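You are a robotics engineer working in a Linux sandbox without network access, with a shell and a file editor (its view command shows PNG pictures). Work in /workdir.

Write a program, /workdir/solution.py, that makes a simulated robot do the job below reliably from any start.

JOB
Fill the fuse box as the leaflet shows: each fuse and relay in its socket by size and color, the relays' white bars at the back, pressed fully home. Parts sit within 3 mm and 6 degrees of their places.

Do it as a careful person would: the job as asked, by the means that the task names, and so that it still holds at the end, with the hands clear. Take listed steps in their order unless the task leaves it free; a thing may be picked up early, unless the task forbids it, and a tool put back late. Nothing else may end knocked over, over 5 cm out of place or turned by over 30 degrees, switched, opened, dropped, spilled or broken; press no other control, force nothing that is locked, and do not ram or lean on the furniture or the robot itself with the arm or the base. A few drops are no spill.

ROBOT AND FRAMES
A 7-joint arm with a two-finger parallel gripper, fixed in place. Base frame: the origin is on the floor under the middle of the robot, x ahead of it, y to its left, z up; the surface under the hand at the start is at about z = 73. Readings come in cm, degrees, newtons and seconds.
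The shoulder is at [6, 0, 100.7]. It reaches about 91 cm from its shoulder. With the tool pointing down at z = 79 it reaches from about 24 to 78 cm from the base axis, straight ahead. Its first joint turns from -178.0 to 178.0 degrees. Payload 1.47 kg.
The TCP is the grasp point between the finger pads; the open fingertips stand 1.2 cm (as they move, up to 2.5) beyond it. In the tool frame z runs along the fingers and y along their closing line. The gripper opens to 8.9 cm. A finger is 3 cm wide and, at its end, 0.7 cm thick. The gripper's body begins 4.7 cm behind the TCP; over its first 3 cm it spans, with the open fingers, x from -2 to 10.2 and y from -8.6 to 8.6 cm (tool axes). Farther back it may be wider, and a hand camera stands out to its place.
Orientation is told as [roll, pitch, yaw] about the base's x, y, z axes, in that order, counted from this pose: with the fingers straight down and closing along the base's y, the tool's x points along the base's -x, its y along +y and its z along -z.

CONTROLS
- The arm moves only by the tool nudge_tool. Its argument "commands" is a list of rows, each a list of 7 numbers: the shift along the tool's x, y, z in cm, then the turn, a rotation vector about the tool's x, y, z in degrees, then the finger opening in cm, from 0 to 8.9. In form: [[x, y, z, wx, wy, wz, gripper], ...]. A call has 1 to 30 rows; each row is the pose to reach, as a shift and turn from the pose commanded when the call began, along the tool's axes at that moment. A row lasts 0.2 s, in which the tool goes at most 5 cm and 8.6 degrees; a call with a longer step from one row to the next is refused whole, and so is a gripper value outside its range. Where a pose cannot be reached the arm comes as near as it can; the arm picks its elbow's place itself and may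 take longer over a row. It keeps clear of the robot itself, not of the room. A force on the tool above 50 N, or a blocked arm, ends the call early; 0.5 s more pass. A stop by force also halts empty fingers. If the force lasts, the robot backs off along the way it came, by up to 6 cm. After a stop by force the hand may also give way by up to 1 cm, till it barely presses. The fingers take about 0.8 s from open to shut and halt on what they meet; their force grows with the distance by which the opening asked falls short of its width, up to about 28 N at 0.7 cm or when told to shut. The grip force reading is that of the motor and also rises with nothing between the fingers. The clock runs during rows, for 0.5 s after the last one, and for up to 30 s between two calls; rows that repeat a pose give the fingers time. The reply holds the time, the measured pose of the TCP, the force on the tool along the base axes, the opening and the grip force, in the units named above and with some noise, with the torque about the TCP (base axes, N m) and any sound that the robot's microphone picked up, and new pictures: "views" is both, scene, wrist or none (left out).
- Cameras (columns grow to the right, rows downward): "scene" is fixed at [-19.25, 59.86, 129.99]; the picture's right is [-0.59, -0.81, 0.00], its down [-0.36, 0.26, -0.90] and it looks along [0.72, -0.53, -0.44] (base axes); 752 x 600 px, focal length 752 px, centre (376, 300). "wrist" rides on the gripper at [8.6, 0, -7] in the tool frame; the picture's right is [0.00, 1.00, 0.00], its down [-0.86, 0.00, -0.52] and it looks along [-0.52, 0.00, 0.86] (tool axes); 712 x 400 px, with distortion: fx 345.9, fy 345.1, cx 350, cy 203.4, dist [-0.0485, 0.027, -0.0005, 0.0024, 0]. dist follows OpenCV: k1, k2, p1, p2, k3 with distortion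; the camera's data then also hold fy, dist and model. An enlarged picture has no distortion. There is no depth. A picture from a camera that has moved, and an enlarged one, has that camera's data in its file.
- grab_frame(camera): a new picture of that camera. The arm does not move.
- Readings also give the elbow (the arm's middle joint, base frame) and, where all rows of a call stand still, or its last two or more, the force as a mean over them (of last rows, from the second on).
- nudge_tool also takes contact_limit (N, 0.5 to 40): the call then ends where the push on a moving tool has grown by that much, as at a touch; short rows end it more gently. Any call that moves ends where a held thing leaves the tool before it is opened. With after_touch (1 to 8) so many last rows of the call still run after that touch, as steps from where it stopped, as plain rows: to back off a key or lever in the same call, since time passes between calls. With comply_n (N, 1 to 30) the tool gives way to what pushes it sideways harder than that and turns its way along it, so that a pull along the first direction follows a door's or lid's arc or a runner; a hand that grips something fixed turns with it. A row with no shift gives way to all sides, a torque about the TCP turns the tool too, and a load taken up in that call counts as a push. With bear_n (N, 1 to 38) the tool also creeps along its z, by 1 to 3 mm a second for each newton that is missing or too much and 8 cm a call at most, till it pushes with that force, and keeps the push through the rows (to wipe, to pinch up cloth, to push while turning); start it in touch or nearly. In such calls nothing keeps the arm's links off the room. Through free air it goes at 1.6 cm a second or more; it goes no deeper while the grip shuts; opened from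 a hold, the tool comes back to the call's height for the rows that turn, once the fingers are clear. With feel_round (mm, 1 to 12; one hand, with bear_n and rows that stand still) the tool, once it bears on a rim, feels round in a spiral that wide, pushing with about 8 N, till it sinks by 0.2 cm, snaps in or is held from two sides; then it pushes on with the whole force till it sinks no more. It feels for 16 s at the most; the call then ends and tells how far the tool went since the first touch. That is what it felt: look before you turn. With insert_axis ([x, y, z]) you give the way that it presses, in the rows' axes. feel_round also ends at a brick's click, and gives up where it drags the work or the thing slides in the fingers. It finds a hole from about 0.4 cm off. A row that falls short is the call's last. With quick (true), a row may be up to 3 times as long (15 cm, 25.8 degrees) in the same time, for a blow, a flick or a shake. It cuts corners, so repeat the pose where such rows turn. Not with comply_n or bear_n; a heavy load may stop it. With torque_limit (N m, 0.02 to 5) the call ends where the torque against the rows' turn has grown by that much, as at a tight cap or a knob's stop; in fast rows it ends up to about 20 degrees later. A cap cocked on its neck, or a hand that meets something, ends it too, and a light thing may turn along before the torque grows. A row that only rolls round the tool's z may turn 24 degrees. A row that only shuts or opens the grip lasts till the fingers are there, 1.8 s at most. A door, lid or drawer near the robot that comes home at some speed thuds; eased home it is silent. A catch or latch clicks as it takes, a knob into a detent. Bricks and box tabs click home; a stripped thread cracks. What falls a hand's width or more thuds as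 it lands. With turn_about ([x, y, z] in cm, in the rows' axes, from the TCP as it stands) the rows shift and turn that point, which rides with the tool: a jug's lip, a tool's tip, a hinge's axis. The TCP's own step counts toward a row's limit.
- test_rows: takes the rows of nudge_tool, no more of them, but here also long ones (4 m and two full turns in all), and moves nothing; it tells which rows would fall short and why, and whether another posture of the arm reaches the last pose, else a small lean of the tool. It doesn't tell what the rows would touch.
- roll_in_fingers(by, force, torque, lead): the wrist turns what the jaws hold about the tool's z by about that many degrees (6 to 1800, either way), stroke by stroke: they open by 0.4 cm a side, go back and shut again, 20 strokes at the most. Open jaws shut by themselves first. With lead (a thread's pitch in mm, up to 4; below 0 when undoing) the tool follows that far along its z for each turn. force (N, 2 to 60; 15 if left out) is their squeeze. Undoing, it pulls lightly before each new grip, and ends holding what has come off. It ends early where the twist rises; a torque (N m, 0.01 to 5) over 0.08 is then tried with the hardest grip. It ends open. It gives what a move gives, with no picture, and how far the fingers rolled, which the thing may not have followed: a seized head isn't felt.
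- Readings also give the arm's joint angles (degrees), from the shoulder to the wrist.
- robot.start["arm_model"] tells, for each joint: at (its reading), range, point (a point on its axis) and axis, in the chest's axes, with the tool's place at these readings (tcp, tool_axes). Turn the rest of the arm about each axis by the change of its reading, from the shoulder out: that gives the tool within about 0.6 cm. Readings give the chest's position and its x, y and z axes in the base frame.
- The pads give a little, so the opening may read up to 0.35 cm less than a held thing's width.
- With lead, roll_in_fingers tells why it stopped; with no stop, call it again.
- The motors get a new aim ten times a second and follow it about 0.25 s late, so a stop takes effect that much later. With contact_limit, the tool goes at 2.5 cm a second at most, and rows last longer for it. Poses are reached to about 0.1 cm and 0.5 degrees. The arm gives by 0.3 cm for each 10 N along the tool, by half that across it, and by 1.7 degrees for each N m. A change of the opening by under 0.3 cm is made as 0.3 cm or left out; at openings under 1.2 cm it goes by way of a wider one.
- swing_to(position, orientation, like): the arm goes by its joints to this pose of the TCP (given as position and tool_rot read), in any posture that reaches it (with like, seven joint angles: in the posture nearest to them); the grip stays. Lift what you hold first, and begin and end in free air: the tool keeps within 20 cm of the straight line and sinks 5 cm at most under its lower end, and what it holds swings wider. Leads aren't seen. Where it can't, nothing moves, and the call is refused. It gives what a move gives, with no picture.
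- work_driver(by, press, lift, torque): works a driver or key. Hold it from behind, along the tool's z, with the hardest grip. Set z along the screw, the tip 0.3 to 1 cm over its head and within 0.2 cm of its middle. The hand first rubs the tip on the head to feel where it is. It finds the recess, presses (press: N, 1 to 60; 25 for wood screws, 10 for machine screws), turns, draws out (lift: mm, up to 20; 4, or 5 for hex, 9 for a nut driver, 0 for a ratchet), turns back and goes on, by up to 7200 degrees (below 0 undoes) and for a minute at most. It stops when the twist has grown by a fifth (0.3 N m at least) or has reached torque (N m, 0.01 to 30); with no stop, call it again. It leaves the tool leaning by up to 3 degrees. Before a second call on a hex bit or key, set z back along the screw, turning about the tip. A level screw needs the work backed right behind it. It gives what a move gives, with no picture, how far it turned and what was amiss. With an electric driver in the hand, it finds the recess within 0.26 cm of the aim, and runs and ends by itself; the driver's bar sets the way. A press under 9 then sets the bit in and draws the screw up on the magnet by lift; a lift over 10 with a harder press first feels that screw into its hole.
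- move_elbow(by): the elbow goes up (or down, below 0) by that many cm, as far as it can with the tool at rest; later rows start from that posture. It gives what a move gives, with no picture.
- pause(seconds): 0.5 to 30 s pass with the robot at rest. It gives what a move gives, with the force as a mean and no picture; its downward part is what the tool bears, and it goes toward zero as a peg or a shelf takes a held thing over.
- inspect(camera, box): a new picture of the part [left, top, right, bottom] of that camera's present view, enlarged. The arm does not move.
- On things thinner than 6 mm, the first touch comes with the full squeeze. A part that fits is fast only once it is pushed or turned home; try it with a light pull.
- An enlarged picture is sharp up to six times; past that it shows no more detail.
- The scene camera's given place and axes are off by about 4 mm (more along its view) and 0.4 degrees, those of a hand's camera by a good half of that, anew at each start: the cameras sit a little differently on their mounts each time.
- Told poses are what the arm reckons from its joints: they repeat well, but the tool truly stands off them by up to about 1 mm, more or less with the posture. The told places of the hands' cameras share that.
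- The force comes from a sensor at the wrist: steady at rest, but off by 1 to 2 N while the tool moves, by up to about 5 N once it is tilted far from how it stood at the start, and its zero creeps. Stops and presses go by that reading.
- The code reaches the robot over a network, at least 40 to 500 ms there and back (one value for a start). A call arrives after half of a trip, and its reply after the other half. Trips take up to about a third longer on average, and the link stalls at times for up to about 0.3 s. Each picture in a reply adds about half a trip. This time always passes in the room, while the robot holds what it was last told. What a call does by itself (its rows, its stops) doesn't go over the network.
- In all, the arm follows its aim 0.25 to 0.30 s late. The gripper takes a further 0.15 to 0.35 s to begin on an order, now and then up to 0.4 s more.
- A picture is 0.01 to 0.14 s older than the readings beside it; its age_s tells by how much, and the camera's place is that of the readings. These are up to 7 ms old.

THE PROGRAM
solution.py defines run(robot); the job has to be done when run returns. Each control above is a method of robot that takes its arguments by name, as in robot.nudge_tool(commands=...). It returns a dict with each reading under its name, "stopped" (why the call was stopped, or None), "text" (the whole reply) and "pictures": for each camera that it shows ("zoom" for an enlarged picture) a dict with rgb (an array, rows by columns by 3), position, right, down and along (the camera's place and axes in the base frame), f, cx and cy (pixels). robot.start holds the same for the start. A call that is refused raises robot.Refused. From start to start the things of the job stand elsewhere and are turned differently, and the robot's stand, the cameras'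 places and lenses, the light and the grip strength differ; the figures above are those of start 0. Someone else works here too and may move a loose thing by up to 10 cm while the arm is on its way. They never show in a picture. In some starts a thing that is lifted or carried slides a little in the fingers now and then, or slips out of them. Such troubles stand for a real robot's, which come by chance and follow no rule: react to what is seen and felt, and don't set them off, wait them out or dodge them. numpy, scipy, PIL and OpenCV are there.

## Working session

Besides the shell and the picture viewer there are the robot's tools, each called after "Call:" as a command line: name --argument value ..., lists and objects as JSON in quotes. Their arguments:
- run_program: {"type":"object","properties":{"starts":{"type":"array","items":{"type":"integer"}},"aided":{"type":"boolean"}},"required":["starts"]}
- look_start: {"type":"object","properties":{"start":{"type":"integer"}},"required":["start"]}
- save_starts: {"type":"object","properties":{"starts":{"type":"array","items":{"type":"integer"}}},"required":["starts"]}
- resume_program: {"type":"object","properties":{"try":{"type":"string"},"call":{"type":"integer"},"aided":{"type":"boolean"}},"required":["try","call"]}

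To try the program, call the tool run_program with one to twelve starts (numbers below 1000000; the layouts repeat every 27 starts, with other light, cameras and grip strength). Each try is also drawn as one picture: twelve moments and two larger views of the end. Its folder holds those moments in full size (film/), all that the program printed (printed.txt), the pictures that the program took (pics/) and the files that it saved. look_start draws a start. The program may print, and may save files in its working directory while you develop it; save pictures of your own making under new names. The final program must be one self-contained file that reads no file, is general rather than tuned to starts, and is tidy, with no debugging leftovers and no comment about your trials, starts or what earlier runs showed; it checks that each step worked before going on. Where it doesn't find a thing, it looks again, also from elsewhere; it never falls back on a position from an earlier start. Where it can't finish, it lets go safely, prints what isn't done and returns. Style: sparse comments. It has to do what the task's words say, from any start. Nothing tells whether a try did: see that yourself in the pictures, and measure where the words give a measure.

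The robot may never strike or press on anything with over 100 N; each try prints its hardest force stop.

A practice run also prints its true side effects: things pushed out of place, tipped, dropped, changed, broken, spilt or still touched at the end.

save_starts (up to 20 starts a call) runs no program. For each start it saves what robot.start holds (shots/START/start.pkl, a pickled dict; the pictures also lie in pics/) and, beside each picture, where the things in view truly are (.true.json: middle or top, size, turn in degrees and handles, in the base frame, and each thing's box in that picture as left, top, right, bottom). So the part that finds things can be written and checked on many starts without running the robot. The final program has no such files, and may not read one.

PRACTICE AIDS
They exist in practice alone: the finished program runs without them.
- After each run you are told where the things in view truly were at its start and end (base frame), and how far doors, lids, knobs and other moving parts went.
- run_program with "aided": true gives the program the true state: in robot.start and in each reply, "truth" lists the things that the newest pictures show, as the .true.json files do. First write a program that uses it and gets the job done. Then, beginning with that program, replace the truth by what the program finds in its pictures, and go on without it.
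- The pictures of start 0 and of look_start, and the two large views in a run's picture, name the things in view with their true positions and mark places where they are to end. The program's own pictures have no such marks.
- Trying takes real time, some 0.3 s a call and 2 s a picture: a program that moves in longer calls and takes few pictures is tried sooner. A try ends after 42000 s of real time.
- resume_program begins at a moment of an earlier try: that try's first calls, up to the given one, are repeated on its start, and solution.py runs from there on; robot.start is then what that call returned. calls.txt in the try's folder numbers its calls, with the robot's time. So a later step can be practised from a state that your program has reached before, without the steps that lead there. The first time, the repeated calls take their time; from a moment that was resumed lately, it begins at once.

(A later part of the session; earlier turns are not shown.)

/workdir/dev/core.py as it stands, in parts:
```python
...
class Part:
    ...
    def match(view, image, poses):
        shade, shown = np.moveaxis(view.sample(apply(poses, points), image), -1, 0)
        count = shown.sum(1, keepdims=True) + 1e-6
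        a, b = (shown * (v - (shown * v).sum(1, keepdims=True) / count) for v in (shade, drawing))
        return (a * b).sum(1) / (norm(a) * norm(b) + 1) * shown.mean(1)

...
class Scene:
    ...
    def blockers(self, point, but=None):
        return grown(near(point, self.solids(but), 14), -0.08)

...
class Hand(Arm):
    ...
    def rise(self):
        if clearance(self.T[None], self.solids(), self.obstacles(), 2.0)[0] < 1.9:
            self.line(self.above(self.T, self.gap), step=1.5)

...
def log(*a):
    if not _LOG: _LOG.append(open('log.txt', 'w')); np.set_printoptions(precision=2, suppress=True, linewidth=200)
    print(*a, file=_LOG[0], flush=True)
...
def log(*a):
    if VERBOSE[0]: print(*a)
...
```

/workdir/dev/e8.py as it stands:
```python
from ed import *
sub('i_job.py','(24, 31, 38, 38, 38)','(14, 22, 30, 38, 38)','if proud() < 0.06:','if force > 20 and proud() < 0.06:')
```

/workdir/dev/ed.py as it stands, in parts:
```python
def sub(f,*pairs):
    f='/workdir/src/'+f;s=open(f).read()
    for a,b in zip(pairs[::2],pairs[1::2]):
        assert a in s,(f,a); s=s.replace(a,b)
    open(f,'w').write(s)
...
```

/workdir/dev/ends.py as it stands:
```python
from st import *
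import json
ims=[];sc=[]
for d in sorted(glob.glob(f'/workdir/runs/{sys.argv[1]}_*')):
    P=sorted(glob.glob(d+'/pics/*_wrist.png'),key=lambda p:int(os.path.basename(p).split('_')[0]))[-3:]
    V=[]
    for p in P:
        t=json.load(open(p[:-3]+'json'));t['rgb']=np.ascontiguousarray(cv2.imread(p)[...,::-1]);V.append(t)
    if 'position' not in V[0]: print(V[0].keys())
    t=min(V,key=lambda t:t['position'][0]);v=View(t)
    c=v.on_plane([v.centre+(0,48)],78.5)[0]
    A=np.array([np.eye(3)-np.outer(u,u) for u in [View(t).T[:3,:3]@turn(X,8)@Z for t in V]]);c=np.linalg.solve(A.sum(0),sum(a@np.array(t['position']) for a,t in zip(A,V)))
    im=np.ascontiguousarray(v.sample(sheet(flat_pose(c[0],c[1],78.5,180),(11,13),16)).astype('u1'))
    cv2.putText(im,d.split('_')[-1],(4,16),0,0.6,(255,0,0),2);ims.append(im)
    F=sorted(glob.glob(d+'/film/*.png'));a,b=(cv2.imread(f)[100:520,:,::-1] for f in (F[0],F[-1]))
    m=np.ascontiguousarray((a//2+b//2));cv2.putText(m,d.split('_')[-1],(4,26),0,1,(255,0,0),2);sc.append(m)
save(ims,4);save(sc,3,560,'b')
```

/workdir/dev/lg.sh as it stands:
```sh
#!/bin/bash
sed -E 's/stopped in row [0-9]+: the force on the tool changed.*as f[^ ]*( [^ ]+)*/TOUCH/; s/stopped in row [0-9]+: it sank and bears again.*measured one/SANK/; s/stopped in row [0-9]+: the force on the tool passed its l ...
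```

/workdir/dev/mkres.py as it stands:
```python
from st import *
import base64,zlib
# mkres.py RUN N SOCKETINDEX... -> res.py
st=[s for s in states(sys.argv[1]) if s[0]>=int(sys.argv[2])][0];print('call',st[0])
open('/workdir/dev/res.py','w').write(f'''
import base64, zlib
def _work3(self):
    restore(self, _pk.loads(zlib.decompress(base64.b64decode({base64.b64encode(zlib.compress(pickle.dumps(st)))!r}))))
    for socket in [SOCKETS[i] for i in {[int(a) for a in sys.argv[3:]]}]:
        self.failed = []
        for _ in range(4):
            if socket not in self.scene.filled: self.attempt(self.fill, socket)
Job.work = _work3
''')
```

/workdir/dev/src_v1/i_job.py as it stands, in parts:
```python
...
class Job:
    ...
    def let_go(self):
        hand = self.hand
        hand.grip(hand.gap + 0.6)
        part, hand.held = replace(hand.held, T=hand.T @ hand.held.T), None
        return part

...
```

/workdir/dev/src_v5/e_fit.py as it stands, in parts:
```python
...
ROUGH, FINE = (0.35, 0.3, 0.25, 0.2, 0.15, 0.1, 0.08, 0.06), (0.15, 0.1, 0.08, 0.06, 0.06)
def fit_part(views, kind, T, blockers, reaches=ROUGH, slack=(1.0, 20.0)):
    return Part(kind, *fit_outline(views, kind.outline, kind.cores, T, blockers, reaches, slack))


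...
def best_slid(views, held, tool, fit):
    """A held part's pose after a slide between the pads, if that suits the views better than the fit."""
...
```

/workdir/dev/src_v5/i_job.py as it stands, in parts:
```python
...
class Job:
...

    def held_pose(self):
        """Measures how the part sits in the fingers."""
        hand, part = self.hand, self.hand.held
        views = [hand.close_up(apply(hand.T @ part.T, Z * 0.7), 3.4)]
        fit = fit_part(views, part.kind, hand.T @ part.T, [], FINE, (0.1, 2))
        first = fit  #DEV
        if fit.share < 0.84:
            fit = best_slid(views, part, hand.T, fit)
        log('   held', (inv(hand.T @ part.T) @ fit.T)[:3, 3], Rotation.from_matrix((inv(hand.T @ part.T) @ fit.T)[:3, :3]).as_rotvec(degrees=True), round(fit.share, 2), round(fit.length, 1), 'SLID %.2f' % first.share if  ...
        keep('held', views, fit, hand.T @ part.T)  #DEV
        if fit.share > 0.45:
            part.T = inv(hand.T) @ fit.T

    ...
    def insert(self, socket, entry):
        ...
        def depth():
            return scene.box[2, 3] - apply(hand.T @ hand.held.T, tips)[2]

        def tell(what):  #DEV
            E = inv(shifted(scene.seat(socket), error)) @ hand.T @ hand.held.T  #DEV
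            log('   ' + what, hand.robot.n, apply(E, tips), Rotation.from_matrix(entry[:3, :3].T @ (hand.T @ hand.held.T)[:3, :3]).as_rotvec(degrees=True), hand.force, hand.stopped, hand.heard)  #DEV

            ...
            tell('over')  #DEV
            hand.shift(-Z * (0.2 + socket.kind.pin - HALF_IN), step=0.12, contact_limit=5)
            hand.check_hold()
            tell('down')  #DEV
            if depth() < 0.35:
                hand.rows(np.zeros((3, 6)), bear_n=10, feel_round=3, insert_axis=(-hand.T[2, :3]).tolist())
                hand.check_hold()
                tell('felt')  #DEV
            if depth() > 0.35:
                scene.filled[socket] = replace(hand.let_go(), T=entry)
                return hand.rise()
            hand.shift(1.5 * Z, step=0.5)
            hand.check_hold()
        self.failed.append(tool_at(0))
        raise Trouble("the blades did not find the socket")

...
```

```bash
cd /workdir/dev; python ends.py 034; for s in 207 213 195; do echo == $s; ./lg.sh 034_start$s 150 | grep -v -e settle -e ^leaflet | grep -B5 -A3 -e "TROUBLE.*\(close\|lever\|home\)" | grep -v -e SOCKET -e '^--'; done; grep -h CLOSE ../runs/034_*/log.txt | head; grep -h "END leaflet" ../runs/034_*/log.txt | sed 's/array//g; s/  */ /g'; cat ../runs/034_*/log.txt | grep " load" | awk '{print $2}' | sort -n | uniq -c | tr '\n' ';' | sed 's/  */ /g'
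```

```text
== 207
 press 985 [ 0.02 -0.04 0.01] [ 0.6 0.2 -1.2] snap LIMIT 50
 pick 986 red cartridge fuse [49.49 25.34 73.66] cost 9.3 width 1.7 open 2.9 skew 0 lean 45 -> 45
 hover [-0.02 -0.01 -0.01] 0.3 0.96 12.1
 gap 0.0 [ 0.7 -0.1 -1.2]
TROUBLE 996 the fingers did not close on the part 
 survey 1054 9 9 13 [array([68.75, 28.42]), array([ 67.47, -33.31])]
 seen [53.64 30.47 73.8 ] 3 red cartridge fuse [53.82 30.6 73.65] [ 0. -1. -0.] 0.95 33
== 213
 load 2.6
 stroke [0.05 0.89 0.8 ] [-1.4 -3.4 5.7] [1.14, 0.02, 0.05] 3.08 None
 load 3.3
 stroke [0.06 1. 0.59] [ 0.6 -0.9 1.5] [0.48, 0.01, -0.07] 2.92 None
 load 2.5
TROUBLE 1133 the part could not be levered out of its tray 
 survey 1197 4 4 9 [array([63.46, 28.38]), array([ 58.37, -27.5 ])]
 seen [ 52.9 -24.35 75.62] 2 orange maxi fuse [ 53.05 -24.43 75.89] [-0. -0.01 1. ] 0.95 21
 seen [ 54.37 -34.85 75.62] 3 orange maxi fuse [ 54.4 -34.99 75.31] [-0. 1. -0.02] 0.93 47
== 195
 held [ 0.03 -0.02 -0.01] [-0.55 0.55 -0.33] 0.9 15.0 
 over 1303 [-0.02 -0.01 0.18] [-0.53 0.39 -0.34] [-0.6 -0.2 -0.9] None 
 down 1304 [0.03 0.01 0.02] [-0.53 0.39 -0.34] [-0.4 -0.4 -0.2] TOUCH 
 felt 1305 [ 0.06 -0.04 -0.5 ] [-0.83 -0.05 -1.13] [ 0.8 -0.1 7.5] None 
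 touch [-0.01 0.02 -0.61] [-0.3 -0.3 -0.3]
TROUBLE 1314 the part did not go home 
 survey 1380 4 4 11 [array([58.42, 33.5 ]), array([ 58.42, -23.5 ])]
 seen [53.28 14.75 78. ] 3 orange maxi fuse [53.18 14.91 77.68] [-0. -1. -0.02] 0.92 48
 seen [ 46.79 -19.5 73.8 ] 3 orange maxi fuse [ 46.58 -19.15 73.46] [ 0. -1. -0.01] 0.92 48
END leaflet [76.7 -5.02] 7.2 first [76.8 -5.23] 7.2 trays [([58.58, 28.54]), ([ 58.43, -28.23])] first [([58.59, 28.54]), ([ 58.37, -28.22])]
END leaflet [80.11 -8.73] -7.2 first [80.17 -8.68] -7.5 trays [([63.42, 23.43]), ([ 63.48, -33.54])] first [([63.42, 23.43]), ([ 63.38, -33.58])]
END leaflet [76.5 9.6] -17.6 first [76.43 9.47] -16.3 trays [([ 58.42, -23.49]), ([58.46, 33.46])] first [([ 58.42, -23.49]), ([58.37, 33.5 ])]
END leaflet [84.72 9.95] 4.9 first [84.8 10. ] 4.3 trays [([ 63.06, -28.77]), ([55.83, 29.18])] first [([ 63.4 , -28.53]), ([55.81, 29.13])]
END leaflet [89.49 -9.38] 12.1 first [89.47 -9.46] 12.5 trays [([68.39, 18.45]), ([ 68.44, -38.55])] first [([68.39, 18.45]), ([ 68.35, -38.55])]
END leaflet [90.32 -9.87] -4.4 first [90.17 -9.7 ] -4.9 trays [([ 67.6, -33.2]), ([68.63, 28.45])] first [([68.54, 28.44]), ([ 67.52, -33.22])]
END leaflet [80.17 16.82] 6.3 first [80.69 16.91] 5.2 trays [([58.39, -3.53]), ([60.7 , 57.34])] first [([58.39, -3.61]), ([60.59, 57.22])]
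END leaflet [81.21 0.06] -3.3 first [81.18 0.05] -2.6 trays [([63.46, 28.35]), ([ 58.27, -27.6 ])] first [([ 58.08, -27.8 ]), ([63.43, 28.37])]
 1 -0.6; 1 -0.5; 2 -0.4; 7 -0.3; 16 -0.2; 32 -0.1; 50 0.0; 92 0.1; 84 0.2; 66 0.3; 42 0.4; 36 0.5; 19 0.6; 12 0.7; 9 0.8; 1 0.9; 1 1.0; 1 1.1; 1 2.5; 1 2.6; 1 2.7; 2 2.8; 1 3.3; 1 3.7; 1 3.9; 3 4.0; 5 4.1; 2 4.2; 1 4.3; 1 4.5;
```

View /workdir/v/a.jpg

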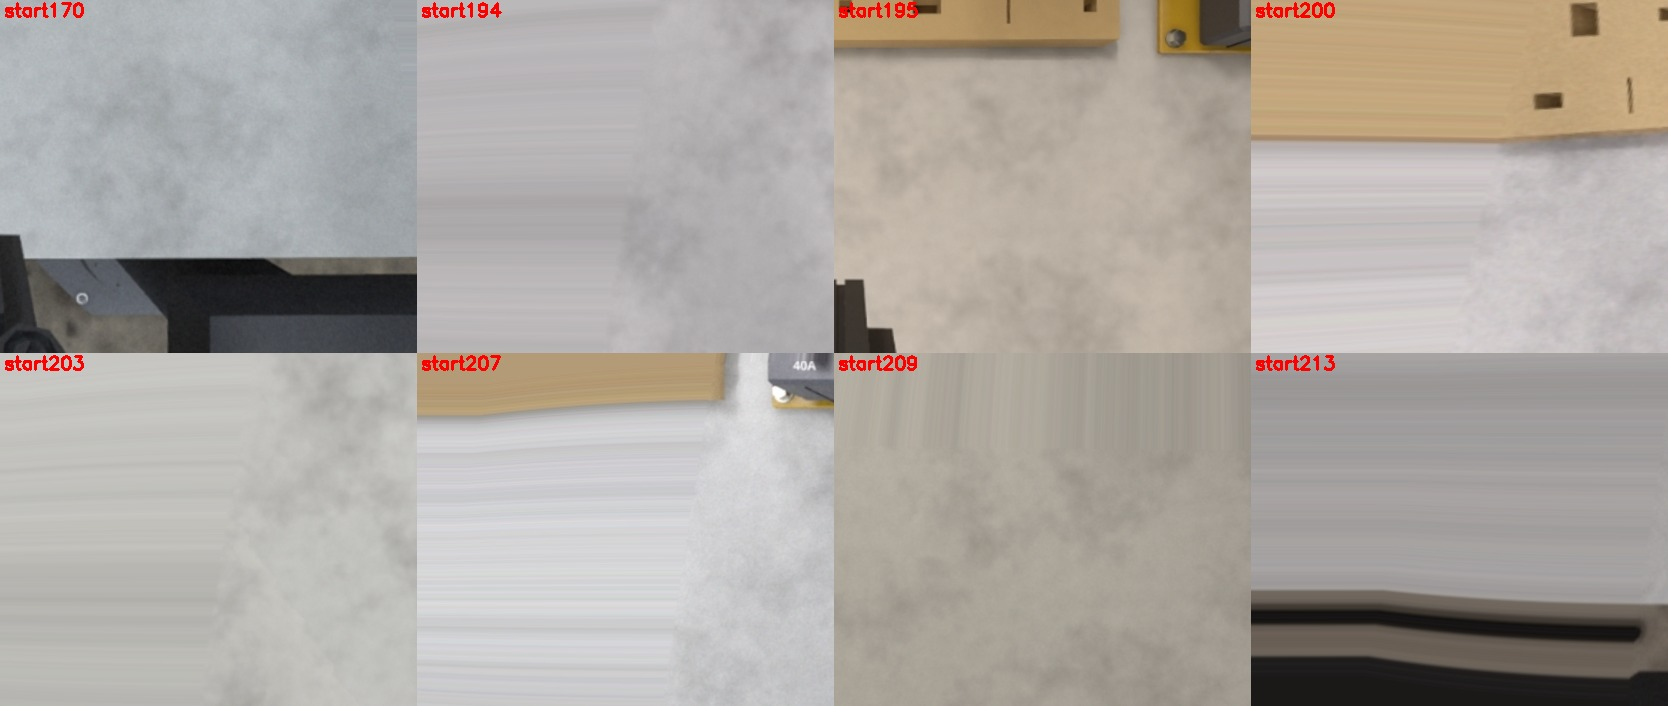

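```bash
cd /workdir/dev; cat ends.py; cat > fl.py <<'E'
import glob,re,os,collections
R=[]
for f in sorted(glob.glob('/workdir/runs/0[123]*/log.txt')):
    if int(os.path.basename(os.path.dirname(f))[:3])<17: continue
    last=None
    for l in open(f):
        if l.startswith(' pick'): pick=l.split()[2:5]+l.split()[-1:]
        m=re.match(r'   (down|felt) (\d+) \[([^\]]*)\] \[([^\]]*)\] \[([^\]]*)\] (.*)',l)
        if m: last=(m[1],int(m[2]),float(m[3].split()[2]),float(m[5].split()[2]),re.sub(r'[\d.]+','#',m[6])[:70])
        m=re.match(r'   touch \[([^\]]*)\]',l)
        if m and last: R.append((os.path.basename(os.path.dirname(f)),*last,float(m[1].split()[2]),pick));last=None
print(len(R));print(collections.Counter((r[1],r[5]) for r in R))
print(sorted(collections.Counter(round(r[3],1) for r in R).items()))
for r in R:
    if r[3]>-0.55 or not 0.1<r[6]<0.75 or (r[1]=='felt' and 'sank' not in r[5]): print(r[0],r[1:5],r[5][:30],r[6:])
E
python fl.py | cut -c1-260 | head -70
```

```text
from st import *
import json
ims=[];sc=[]
for d in sorted(glob.glob(f'/workdir/runs/{sys.argv[1]}_*')):
    P=sorted(glob.glob(d+'/pics/*_wrist.png'),key=lambda p:int(os.path.basename(p).split('_')[0]))[-3:]
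    V=[]
    for p in P:
        t=json.load(open(p[:-3]+'json'));t['rgb']=np.ascontiguousarray(cv2.imread(p)[...,::-1]);V.append(t)
    if 'position' not in V[0]: print(V[0].keys())
    t=min(V,key=lambda t:t['position'][0]);v=View(t)
    c=v.on_plane([v.centre+(0,48)],78.5)[0]
    A=np.array([np.eye(3)-np.outer(u,u) for u in [View(t).T[:3,:3]@turn(X,8)@Z for t in V]]);c=np.linalg.solve(A.sum(0),sum(a@np.array(t['position']) for a,t in zip(A,V)))
    im=np.ascontiguousarray(v.sample(sheet(flat_pose(c[0],c[1],78.5,180),(11,13),16)).astype('u1'))
    cv2.putText(im,d.split('_')[-1],(4,16),0,0.6,(255,0,0),2);ims.append(im)
    F=sorted(glob.glob(d+'/film/*.png'));a,b=(cv2.imread(f)[100:520,:,::-1] for f in (F[0],F[-1]))
    m=np.ascontiguousarray((a//2+b//2));cv2.putText(m,d.split('_')[-1],(4,26),0,1,(255,0,0),2);sc.append(m)
save(ims,4);save(sc,3,560,'b')
723
Counter({('felt', 'stopped in row #: it sank and bears again, or is held from two sides; '): 509, ('felt', 'None '): 134, ('down', 'stopped in row #: the force on the tool changed by as much as was aske'): 55, ('down', 'None '): 25})
[(-1.2, 1), (-1.1, 4), (-1.0, 8), (-0.9, 18), (-0.8, 81), (-0.7, 139), (-0.6, 255), (-0.5, 151), (-0.4, 48), (-0.3, 18)]
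024_start24 ('down', 225, -0.39, -2.2) stopped in row #: the force on (0.54, ['orange', 'maxi', 'fuse', '25'])
025_start27 ('felt', 223, -0.54, -0.3) stopped in row #: it sank and  (0.5, ['black', 'large', 'relay', '0'])
025_start27 ('felt', 254, -0.54, -0.2) stopped in row #: it sank and  (0.51, ['grey', 'large', 'relay', '0'])
025_start27 ('felt', 409, -0.7, 6.8) None  (0.47, ['blue', 'small', 'relay', '25'])
025_start27 ('felt', 567, -0.67, 9.1) None  (0.47, ['black', 'small', 'relay', '0'])
025_start27 ('felt', 726, -0.62, 9.2) None  (0.53, ['black', 'small', 'relay', '25'])
025_start27 ('felt', 975, -0.44, -0.3) stopped in row #: it sank and  (0.51, ['pink', 'cartridge', 'fuse', '25'])
025_start27 ('felt', 1010, -0.64, 11.6) None  (0.46, ['yellow', 'cartridge', 'fuse', '45'])
025_start27 ('felt', 1103, -0.8, 5.5) None  (0.39, ['orange', 'maxi', 'fuse', '0'])
025_start27 ('felt', 1134, -0.73, 10.2) None  (0.52, ['yellow', 'maxi', 'fuse', '0'])
025_start27 ('felt', 1167, -0.88, 6.1) None  (0.3, ['blue', 'maxi', 'fuse', '0'])
025_start27 ('felt', 1201, -0.83, 3.8) None  (0.39, ['green', 'maxi', 'fuse', '0'])
025_start29 ('felt', 238, -0.54, 0.3) stopped in row #: it sank and  (0.51, ['grey', 'large', 'relay', '0'])
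025_start29 ('felt', 605, -0.52, 10.6) None  (0.46, ['green', 'cartridge', 'fuse', '0'])
025_start29 ('felt', 663, -0.54, 0.3) stopped in row #: it sank and  (0.54, ['red', 'cartridge', 'fuse', '25'])
025_start29 ('felt', 699, -0.51, 0.8) stopped in row #: it sank and  (0.57, ['pink', 'cartridge', 'fuse', '60'])
025_start29 ('felt', 759, -0.52, 0.6) stopped in row #: it sank and  (0.54, ['yellow', 'cartridge', 'fuse', '25'])
025_start29 ('felt', 821, -0.54, -0.1) stopped in row #: it sank and  (0.54, ['green', 'cartridge', 'fuse', '30'])
025_start29 ('felt', 914, -1.02, 7.8) None  (0.28, ['yellow', 'maxi', 'fuse', '30'])
025_start29 ('down', 947, -0.38, 0.3) stopped in row #: the force on (0.91, ['blue', 'maxi', 'fuse', '40'])
025_start29 ('felt', 1007, -0.75, 8.7) None  (0.48, ['orange', 'maxi', 'fuse', '0'])
025_start30 ('felt', 319, -0.47, 9.9) None  (0.46, ['black', 'large', 'relay', '55'])
025_start30 ('down', 531, -0.35, 0.5) stopped in row #: the force on (0.77, ['black', 'small', 'relay', '0'])
025_start30 ('felt', 587, -0.52, 1.0) stopped in row #: it sank and  (0.56, ['pink', 'cartridge', 'fuse', '30'])
025_start30 ('felt', 619, -0.54, -0.2) stopped in row #: it sank and  (0.49, ['green', 'cartridge', 'fuse', '0'])
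025_start30 ('felt', 653, -0.53, 0.4) stopped in row #: it sank and  (0.49, ['red', 'cartridge', 'fuse', '25'])
025_start30 ('felt', 711, -0.54, 0.7) stopped in row #: it sank and  (0.5, ['pink', 'cartridge', 'fuse', '30'])
025_start30 ('down', 1101, -0.41, 0.6) stopped in row #: the force on (0.77, ['orange', 'maxi', 'fuse', '30'])
025_start31 ('felt', 298, -0.48, 0.3) stopped in row #: it sank and  (0.59, ['grey', 'large', 'relay', '0'])
025_start31 ('felt', 387, -0.68, 7.4) None  (0.45, ['black', 'large', 'relay', '35'])
025_start31 ('felt', 447, -0.74, 7.3) None  (0.46, ['blue', 'small', 'relay', '25'])
025_start31 ('felt', 484, -0.73, 9.0) None  (0.43, ['black', 'small', 'relay', '30'])
025_start31 ('felt', 663, -0.66, 9.0) None  (0.48, ['black', 'small', 'relay', '25'])
025_start31 ('felt', 697, -0.54, -0.6) stopped in row #: it sank and  (0.46, ['pink', 'cartridge', 'fuse', '0'])
025_start31 ('felt', 759, -0.49, -0.3) stopped in row #: it sank and  (0.47, ['red', 'cartridge', 'fuse', '0'])
025_start31 ('felt', 795, -0.85, -0.1) stopped in row #: it sank and  (0.09, ['pink', 'cartridge', 'fuse', '0'])
025_start31 ('down', 853, -0.39, 2.0) None  (0.58, ['yellow', 'cartridge', 'fuse', '25'])
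025_start31 ('felt', 914, -0.48, 11.8) None  (0.54, ['green', 'cartridge', 'fuse', '30'])
025_start31 ('felt', 949, -0.69, 8.6) None  (0.54, ['orange', 'maxi', 'fuse', '0'])
025_start32 ('felt', 255, -0.66, 8.0) None  (0.51, ['black', 'large', 'relay', '45'])
025_start32 ('felt', 291, -0.51, -0.5) stopped in row #: it sank and  (0.52, ['grey', 'large', 'relay', '0'])
025_start32 ('felt', 324, -0.49, 0.3) stopped in row #: it sank and  (0.51, ['grey', 'large', 'relay', '0'])
025_start32 ('felt', 508, -0.54, -0.6) stopped in row #: it sank and  (0.55, ['black', 'small', 'relay', '0'])
025_start32 ('felt', 691, -0.51, -0.9) stopped in row #: it sank and  (0.49, ['green', 'cartridge', 'fuse', '0'])
025_start32 ('felt', 767, -0.46, -0.4) stopped in row #: it sank and  (0.51, ['pink', 'cartridge', 'fuse', '35'])
025_start32 ('felt', 804, -0.46, -0.9) stopped in row #: it sank and  (0.57, ['yellow', 'cartridge', 'fuse', '35'])
025_start32 ('down', 893, -0.42, -0.9) stopped in row #: the force on (0.76, ['orange', 'maxi', 'fuse', '40'])
025_start32 ('down', 932, -0.42, 3.5) None  (0.52, ['yellow', 'maxi', 'fuse', '40'])
025_start32 ('down', 965, -0.5, -0.9) stopped in row #: the force on (0.57, ['blue', 'maxi', 'fuse', '0'])
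025_start34 ('felt', 248, -0.67, 7.8) None  (0.48, ['black', 'large', 'relay', '45'])
025_start34 ('felt', 622, -0.53, -1.0) stopped in row #: it sank and  (0.48, ['pink', 'cartridge', 'fuse', '0'])
025_start34 ('felt', 655, -0.72, 7.5) None  (0.25, ['green', 'cartridge', 'fuse', '0'])
025_start34 ('felt', 718, -0.53, -1.3) stopped in row #: it sank and  (0.55, ['pink', 'cartridge', 'fuse', '35'])
025_start34 ('felt', 756, -0.49, -1.0) stopped in row #: it sank and  (0.55, ['yellow', 'cartridge', 'fuse', '35'])
025_start34 ('felt', 848, -0.77, 7.1) None  (0.42, ['orange', 'maxi', 'fuse', '0'])
025_start34 ('felt', 882, -0.79, 8.2) None  (0.42, ['yellow', 'maxi', 'fuse', '0'])
025_start34 ('down', 920, -0.39, -3.7) stopped in row #: the force on (0.56, ['blue', 'maxi', 'fuse', '40'])
025_start37 ('felt', 257, -0.52, -0.3) stopped in row #: it sank and  (0.58, ['grey', 'large', 'relay', '0'])
025_start37 ('felt', 446, -0.63, 6.8) None  (0.51, ['black', 'small', 'relay', '0'])
025_start37 ('felt', 538, -0.63, 3.8) None  (0.6, ['black', 'small', 'relay', '25'])
025_start37 ('felt', 569, -0.45, 0.0) stopped in row #: it sank and  (0.49, ['pink', 'cartridge', 'fuse', '0'])
025_start37 ('felt', 664, -0.49, 0.9) stopped in row #: it sank and  (0.56, ['red', 'cartridge', 'fuse', '25'])
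025_start37 ('felt', 725, -0.54, 0.8) stopped in row #: it sank and  (0.53, ['pink', 'cartridge', 'fuse', '35'])
025_start37 ('felt', 756, -0.52, -0.3) stopped in row #: it sank and  (0.52, ['yellow', 'cartridge', 'fuse', '50'])
025_start37 ('felt', 820, -0.6, 13.7) None  (0.44, ['green', 'cartridge', 'fuse', '25'])
025_start37 ('felt', 953, -0.72, 6.3) None  (0.49, ['green', 'maxi', 'fuse', '0'])
025_start45 ('felt', 243, -0.52, 1.4) stopped in row #: it sank and  (0.54, ['black', 'large', 'relay', '0'])Traceback (most recent call last):
  File "/workdir/dev/fl.py", line 15, in <module>
    if r[3]>-0.55 or not 0.1<r[6]<0.75 or (r[1]=='felt' and 'sank' not in r[5]): print(r[0],r[1:5],r[5][:30],r[6:])
                                                                                 ~~~~~^^^^^^^^^^^^^^^^^^^^^^^^^^^^^
BrokenPipeError: [Errno 32] Broken pipe
```

```bash
cd /workdir/dev; sed -n 1,98p ../src/e_fit.py; grep -n "def best_slid" -A18 ../src/e_fit.py; sed -i "s/int(os.path.basename(p).split('_')\[0\]))\[-3:\]/int(os.path.basename(p).split('_')[0]))\n    if os.path.exists(d+'\/log.txt'):\n        n=[int(l.split()[1]) for l in open(d+'\/log.txt') if l.startswith('END') and 'leaf' not in l][0];P=[c[3]['pictures']['wrist']['file'] for c in calls(d,False)[1:n+1] if c[1]=='grab_frame']\n    P=P[-3:]/" ends.py; python ends.py 034
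```

```text
# ---------------------------------------------------------------- fitting shapes to pictures

def contour(view, outline, blockers):
    """The points of an outline that show as edges, and their stretches."""
    sight = view.eye - outline[:, 0]
    rim = outline[((outline[:, 2] * sight).sum(1) > 0) != ((outline[:, 3] * sight).sum(1) > 0)]
    rim = rim[~hidden(view.eye, rim[:, 0], blockers)]
    return rim[:, 0], rim[:, 1]


def match_edges(view, points, stretches, reach):
    """The picture's edge near each point: its direction from there, distance, strength and length."""
    sight = unit(points - view.eye)
    across = np.cross(sight, stretches)
    length, across = norm(across), unit(across)
    step = max(0.7 * np.median(view.depth(points)) / view.f[0], 0.012)
    steps = np.arange(-np.ceil(reach / step) - 3, np.ceil(reach / step) + 4) * step
    line = points[:, None] + steps[:, None] * across[:, None]
    colours = np.mean([view.sample(line + t * stretches[:, None]) for t in np.linspace(-0.4, 0.4, 5)], 0)
    slope = norm(ndimage.gaussian_filter1d(np.log(colours + 40), 1.2, axis=1, order=1, mode="nearest"))
    a, b, c = slope[:, :-2], slope[:, 1:-1], slope[:, 2:]
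    offsets = steps[1:-1] + step * np.clip(0.5 * (a - c) / np.minimum(a - 2 * b + c, -1e-9), -1, 1)
    strength = b ** 2 / (b ** 2 + 0.013 ** 2) * ((b >= a) & (b >= c))
    best = np.arange(len(points)), (strength * np.exp(-(offsets / reach) ** 2)).argmax(1)
    return across, offsets[best], strength[best], length


def fit_outline(views, outline, cores, T, blockers, reaches, slack=(1.0, 20.0)):
    """Moves a shape onto the pictures' edges. Gives its pose, the share of its contour that is
    found, and the contour's length. The slack, in cm and degrees, holds it near where it began.
    Each view may be shifted a little, since the arm's error varies with its posture."""
    start, pivot, shifts = T, cores[0][0][:3, 3], np.zeros((len(views), 3))
    spread = np.r_[np.ones(3) * slack[0], np.ones(3) * np.radians(slack[1]), np.full(shifts.size, 0.04)]
    hold = np.diag(0.02 / spread) ** 2
    for count, reach in enumerate([*reaches, reaches[-1]]):
        middle, rows = apply(T, pivot), []
        for view, shift, own in zip(views, shifts, np.eye(len(views))):
            seen = shifted(T, shift)
            points, stretches = contour(view, carried(seen, outline), placed(seen, cores) + blockers + view.fingers)
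            points, stretches = points[view.shows(points, 5)], stretches[view.shows(points, 5)]
            if len(points):
                across, *match = match_edges(view, points, stretches, reach)
                rows.append((np.c_[across, np.cross(points - middle, across), np.kron(own, across)], *match))
        if not rows:
            return T, 0.0, 0.0
        J, offsets, strength, length = map(np.concatenate, zip(*rows))
        weights = length * strength * np.exp(-(offsets / reach / 0.8) ** 2)
        if count == len(reaches):
            return shifted(T, shifts.mean(0)), weights.sum() / length.sum(), length.sum()
        turned = Rotation.from_matrix(T[:3, :3] @ start[:3, :3].T).as_rotvec()
        moved = np.r_[middle - apply(start, pivot), turned, shifts.ravel()]
        step = np.linalg.solve(J.T * weights @ J + hold, J.T @ (weights * offsets) - hold @ moved)
        R = Rotation.from_rotvec(step[3:6]).as_matrix()
        T, shifts = pose(R, middle + step[:3] - R @ middle) @ T, shifts + step[6:].reshape(-1, 3)


@dataclass(eq=False)
class Part:
    kind: Kind
    T: np.ndarray
    share: float = 0.0
    length: float = 0.0
    colour: str = None

    @property
    def middle(self):
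        return apply(self.T, self.kind.middle)

    @property
    def solids(self):
        return placed(self.T, self.kind.solids)

    @property
    def evidence(self):
        upside_down = self.T[2, 2] < -0.8
        return (self.share - 0.35 - 0.15 * upside_down) * self.length


CLEAR = 0.78  # the share of its contour at which a fit is beyond doubt
ROUGH, FINE = (0.35, 0.3, 0.25, 0.2, 0.15, 0.1, 0.08, 0.06), (0.15, 0.1, 0.08, 0.06, 0.06)


def fit_part(views, kind, T, blockers, reaches=ROUGH, slack=(1.0, 20.0)):
    return Part(kind, *fit_outline(views, kind.outline, kind.cores, T, blockers, reaches, slack))


def edge_maps(view, centre, scale):
    """The picture's edges, laid on a level plane and sorted into twelve directions."""
    image = blur(np.log(view.sample(sheet(pose(position=centre), (7, 7), 3 * scale)) + 40), 0.9)
    gx, gy = np.gradient(image, axis=(0, 1))
    tensor = ((gx + 1j * gy) ** 2).sum(-1)
    strength, maps = np.abs(tensor) / (np.abs(tensor) + 0.025 ** 2), []
    for k in range(12):
        aligned = strength * np.maximum(-np.cos(np.angle(tensor) - k * np.pi / 6), 0) ** 3
        maps.append(blur(cv2.dilate(aligned.astype(np.float32), np.ones((3, 3))), 1.5)[::3, ::3])
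    return np.array(maps)


161:def best_slid(views, held, tool, fit):
162-    """A held part's pose after a slide between the pads, if that suits the views better than the fit."""
163-    def merit(other):
164-        return other.share - 0.1 * norm(other.middle - apply(tool, held.middle)) - angle_between(other.T, T) / 300
165-
166-    T, steps = tool @ held.T, np.linspace(-0.6, 0.6, 7)
167-    slides = [tool @ pose(turn(Y, angle), held.middle + (x, 0, z)) @ shifted(held.T, -held.middle)
168-              for x, z, angle in grid(steps, steps + 0.2, range(-18, 19, 6))]
169-    likely = sorted((fit_part(views, held.kind, slide, [], (0.12,), (0.1, 2)) for slide in slides), key=merit)
170-    fits = [fit_part(views, held.kind, other.T, [], FINE, (0.1, 2)) for other in likely[-12:]]
171-    best = max(fits + [fit_part(views, held.kind, T, [], ROUGH, (0.3, 6))], key=merit)
172-    return best if merit(best) > fit.share + 0.08 else fit
173-
174-
175-def recognise(views, centre, kinds, levels, blockers, leaning=False):
176-    """The part that the views show near the centre, resting at one of the levels."""
177-    guesses = []
178-    for kind, (z, holed) in itertools.product(kinds, levels):
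179-        for R in rests(kind, leaning):
```

View /workdir/v/a.jpg

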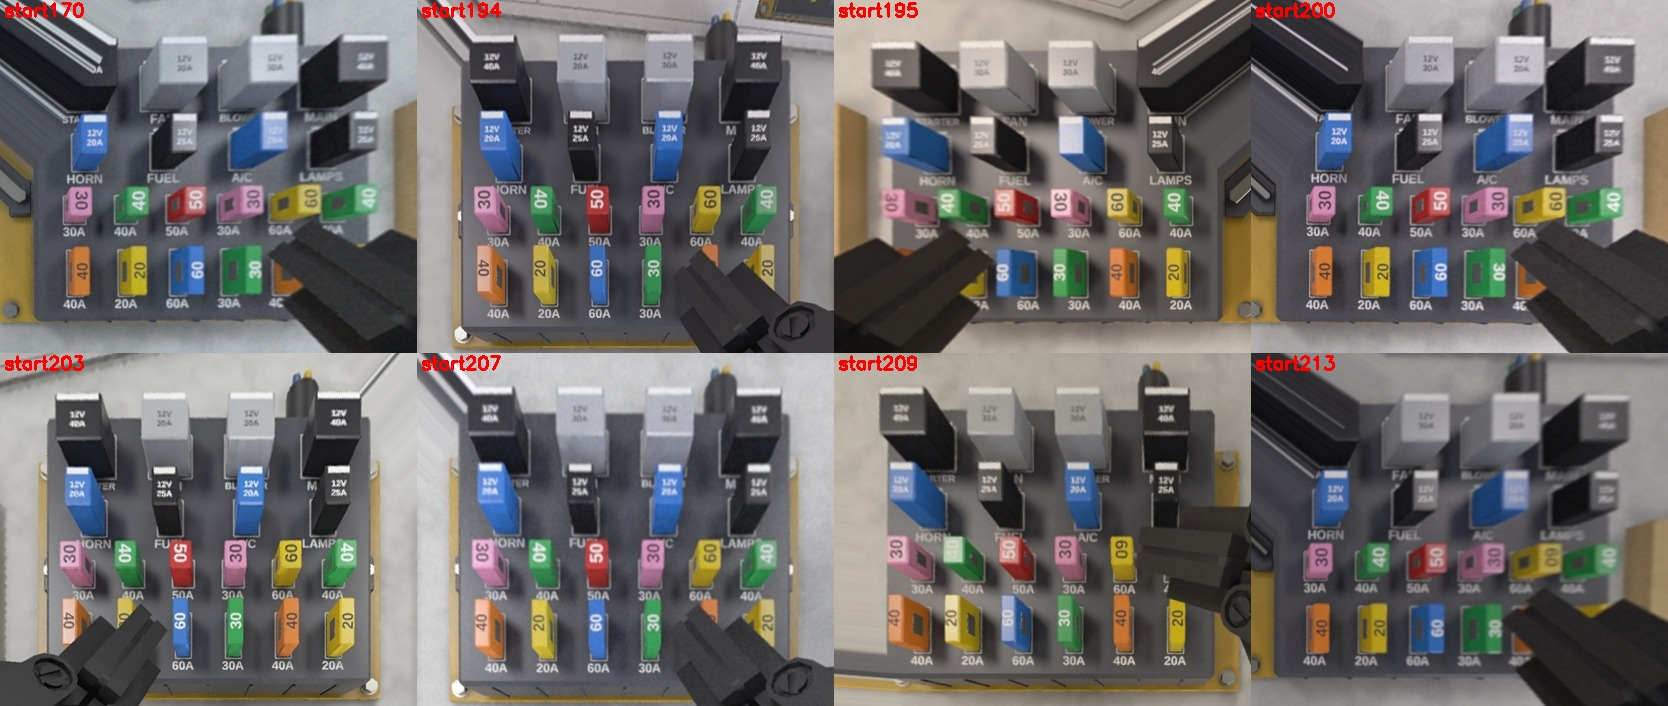

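```bash
cd /workdir/dev; python - <<'E'
from ed import *
sub('e_fit.py','def best_slid(views, held, tool, fit):','def best_slid(views, held, tool, fit, blockers):',
'''    likely = sorted((fit_part(views, held.kind, slide, [], (0.12,), (0.1, 2)) for slide in slides), key=merit)
    fits = [fit_part(views, held.kind, other.T, [], FINE, (0.1, 2)) for other in likely[-12:]]
    best = max(fits + [fit_part(views, held.kind, T, [], ROUGH, (0.3, 6))], key=merit)
''','''    likely = sorted((fit_part(views, held.kind, slide, blockers, (0.12,), (0.1, 2)) for slide in slides), key=merit)
    fits = [fit_part(views, held.kind, other.T, blockers, FINE, (0.1, 2)) for other in likely[-12:]]
    best = max(fits + [fit_part(views, held.kind, T, blockers, ROUGH, (0.3, 6))], key=merit)
''')
sub('i_job.py','def held_pose(self):','def held_pose(self, *blockers):',
'fit_part(views, part.kind, hand.T @ part.T, [], FINE, (0.1, 2))','fit_part(views, part.kind, hand.T @ part.T, list(blockers), FINE, (0.1, 2))',
'best_slid(views, part, hand.T, fit)','best_slid(views, part, hand.T, fit, list(blockers))',
'''            if depth() > 0.35:
                scene.filled[socket] = replace(hand.let_go(), T=entry)
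                return hand.rise()
''','''            if depth() > 0.35:
                self.held_pose(*scene.blockers(entry[:3, 3]))  # it may only have slid up in the fingers
                tell('sunk')  #DEV
                if depth() > 0.2:
                    scene.filled[socket] = replace(hand.let_go(), T=entry)
                    return hand.rise()
''')
E
python mkres.py 034_start195 1270 14; ./build.sh; grep -n "SOCKET maxi fuse 1" ../runs/034_start195/log.txt
```

```text
call 1275
433:SOCKET maxi fuse 1 (orange) call 1275 time (1948, 308, 288)
456:SOCKET maxi fuse 1 (orange) call 1402 time (2130, 344, 288)
```

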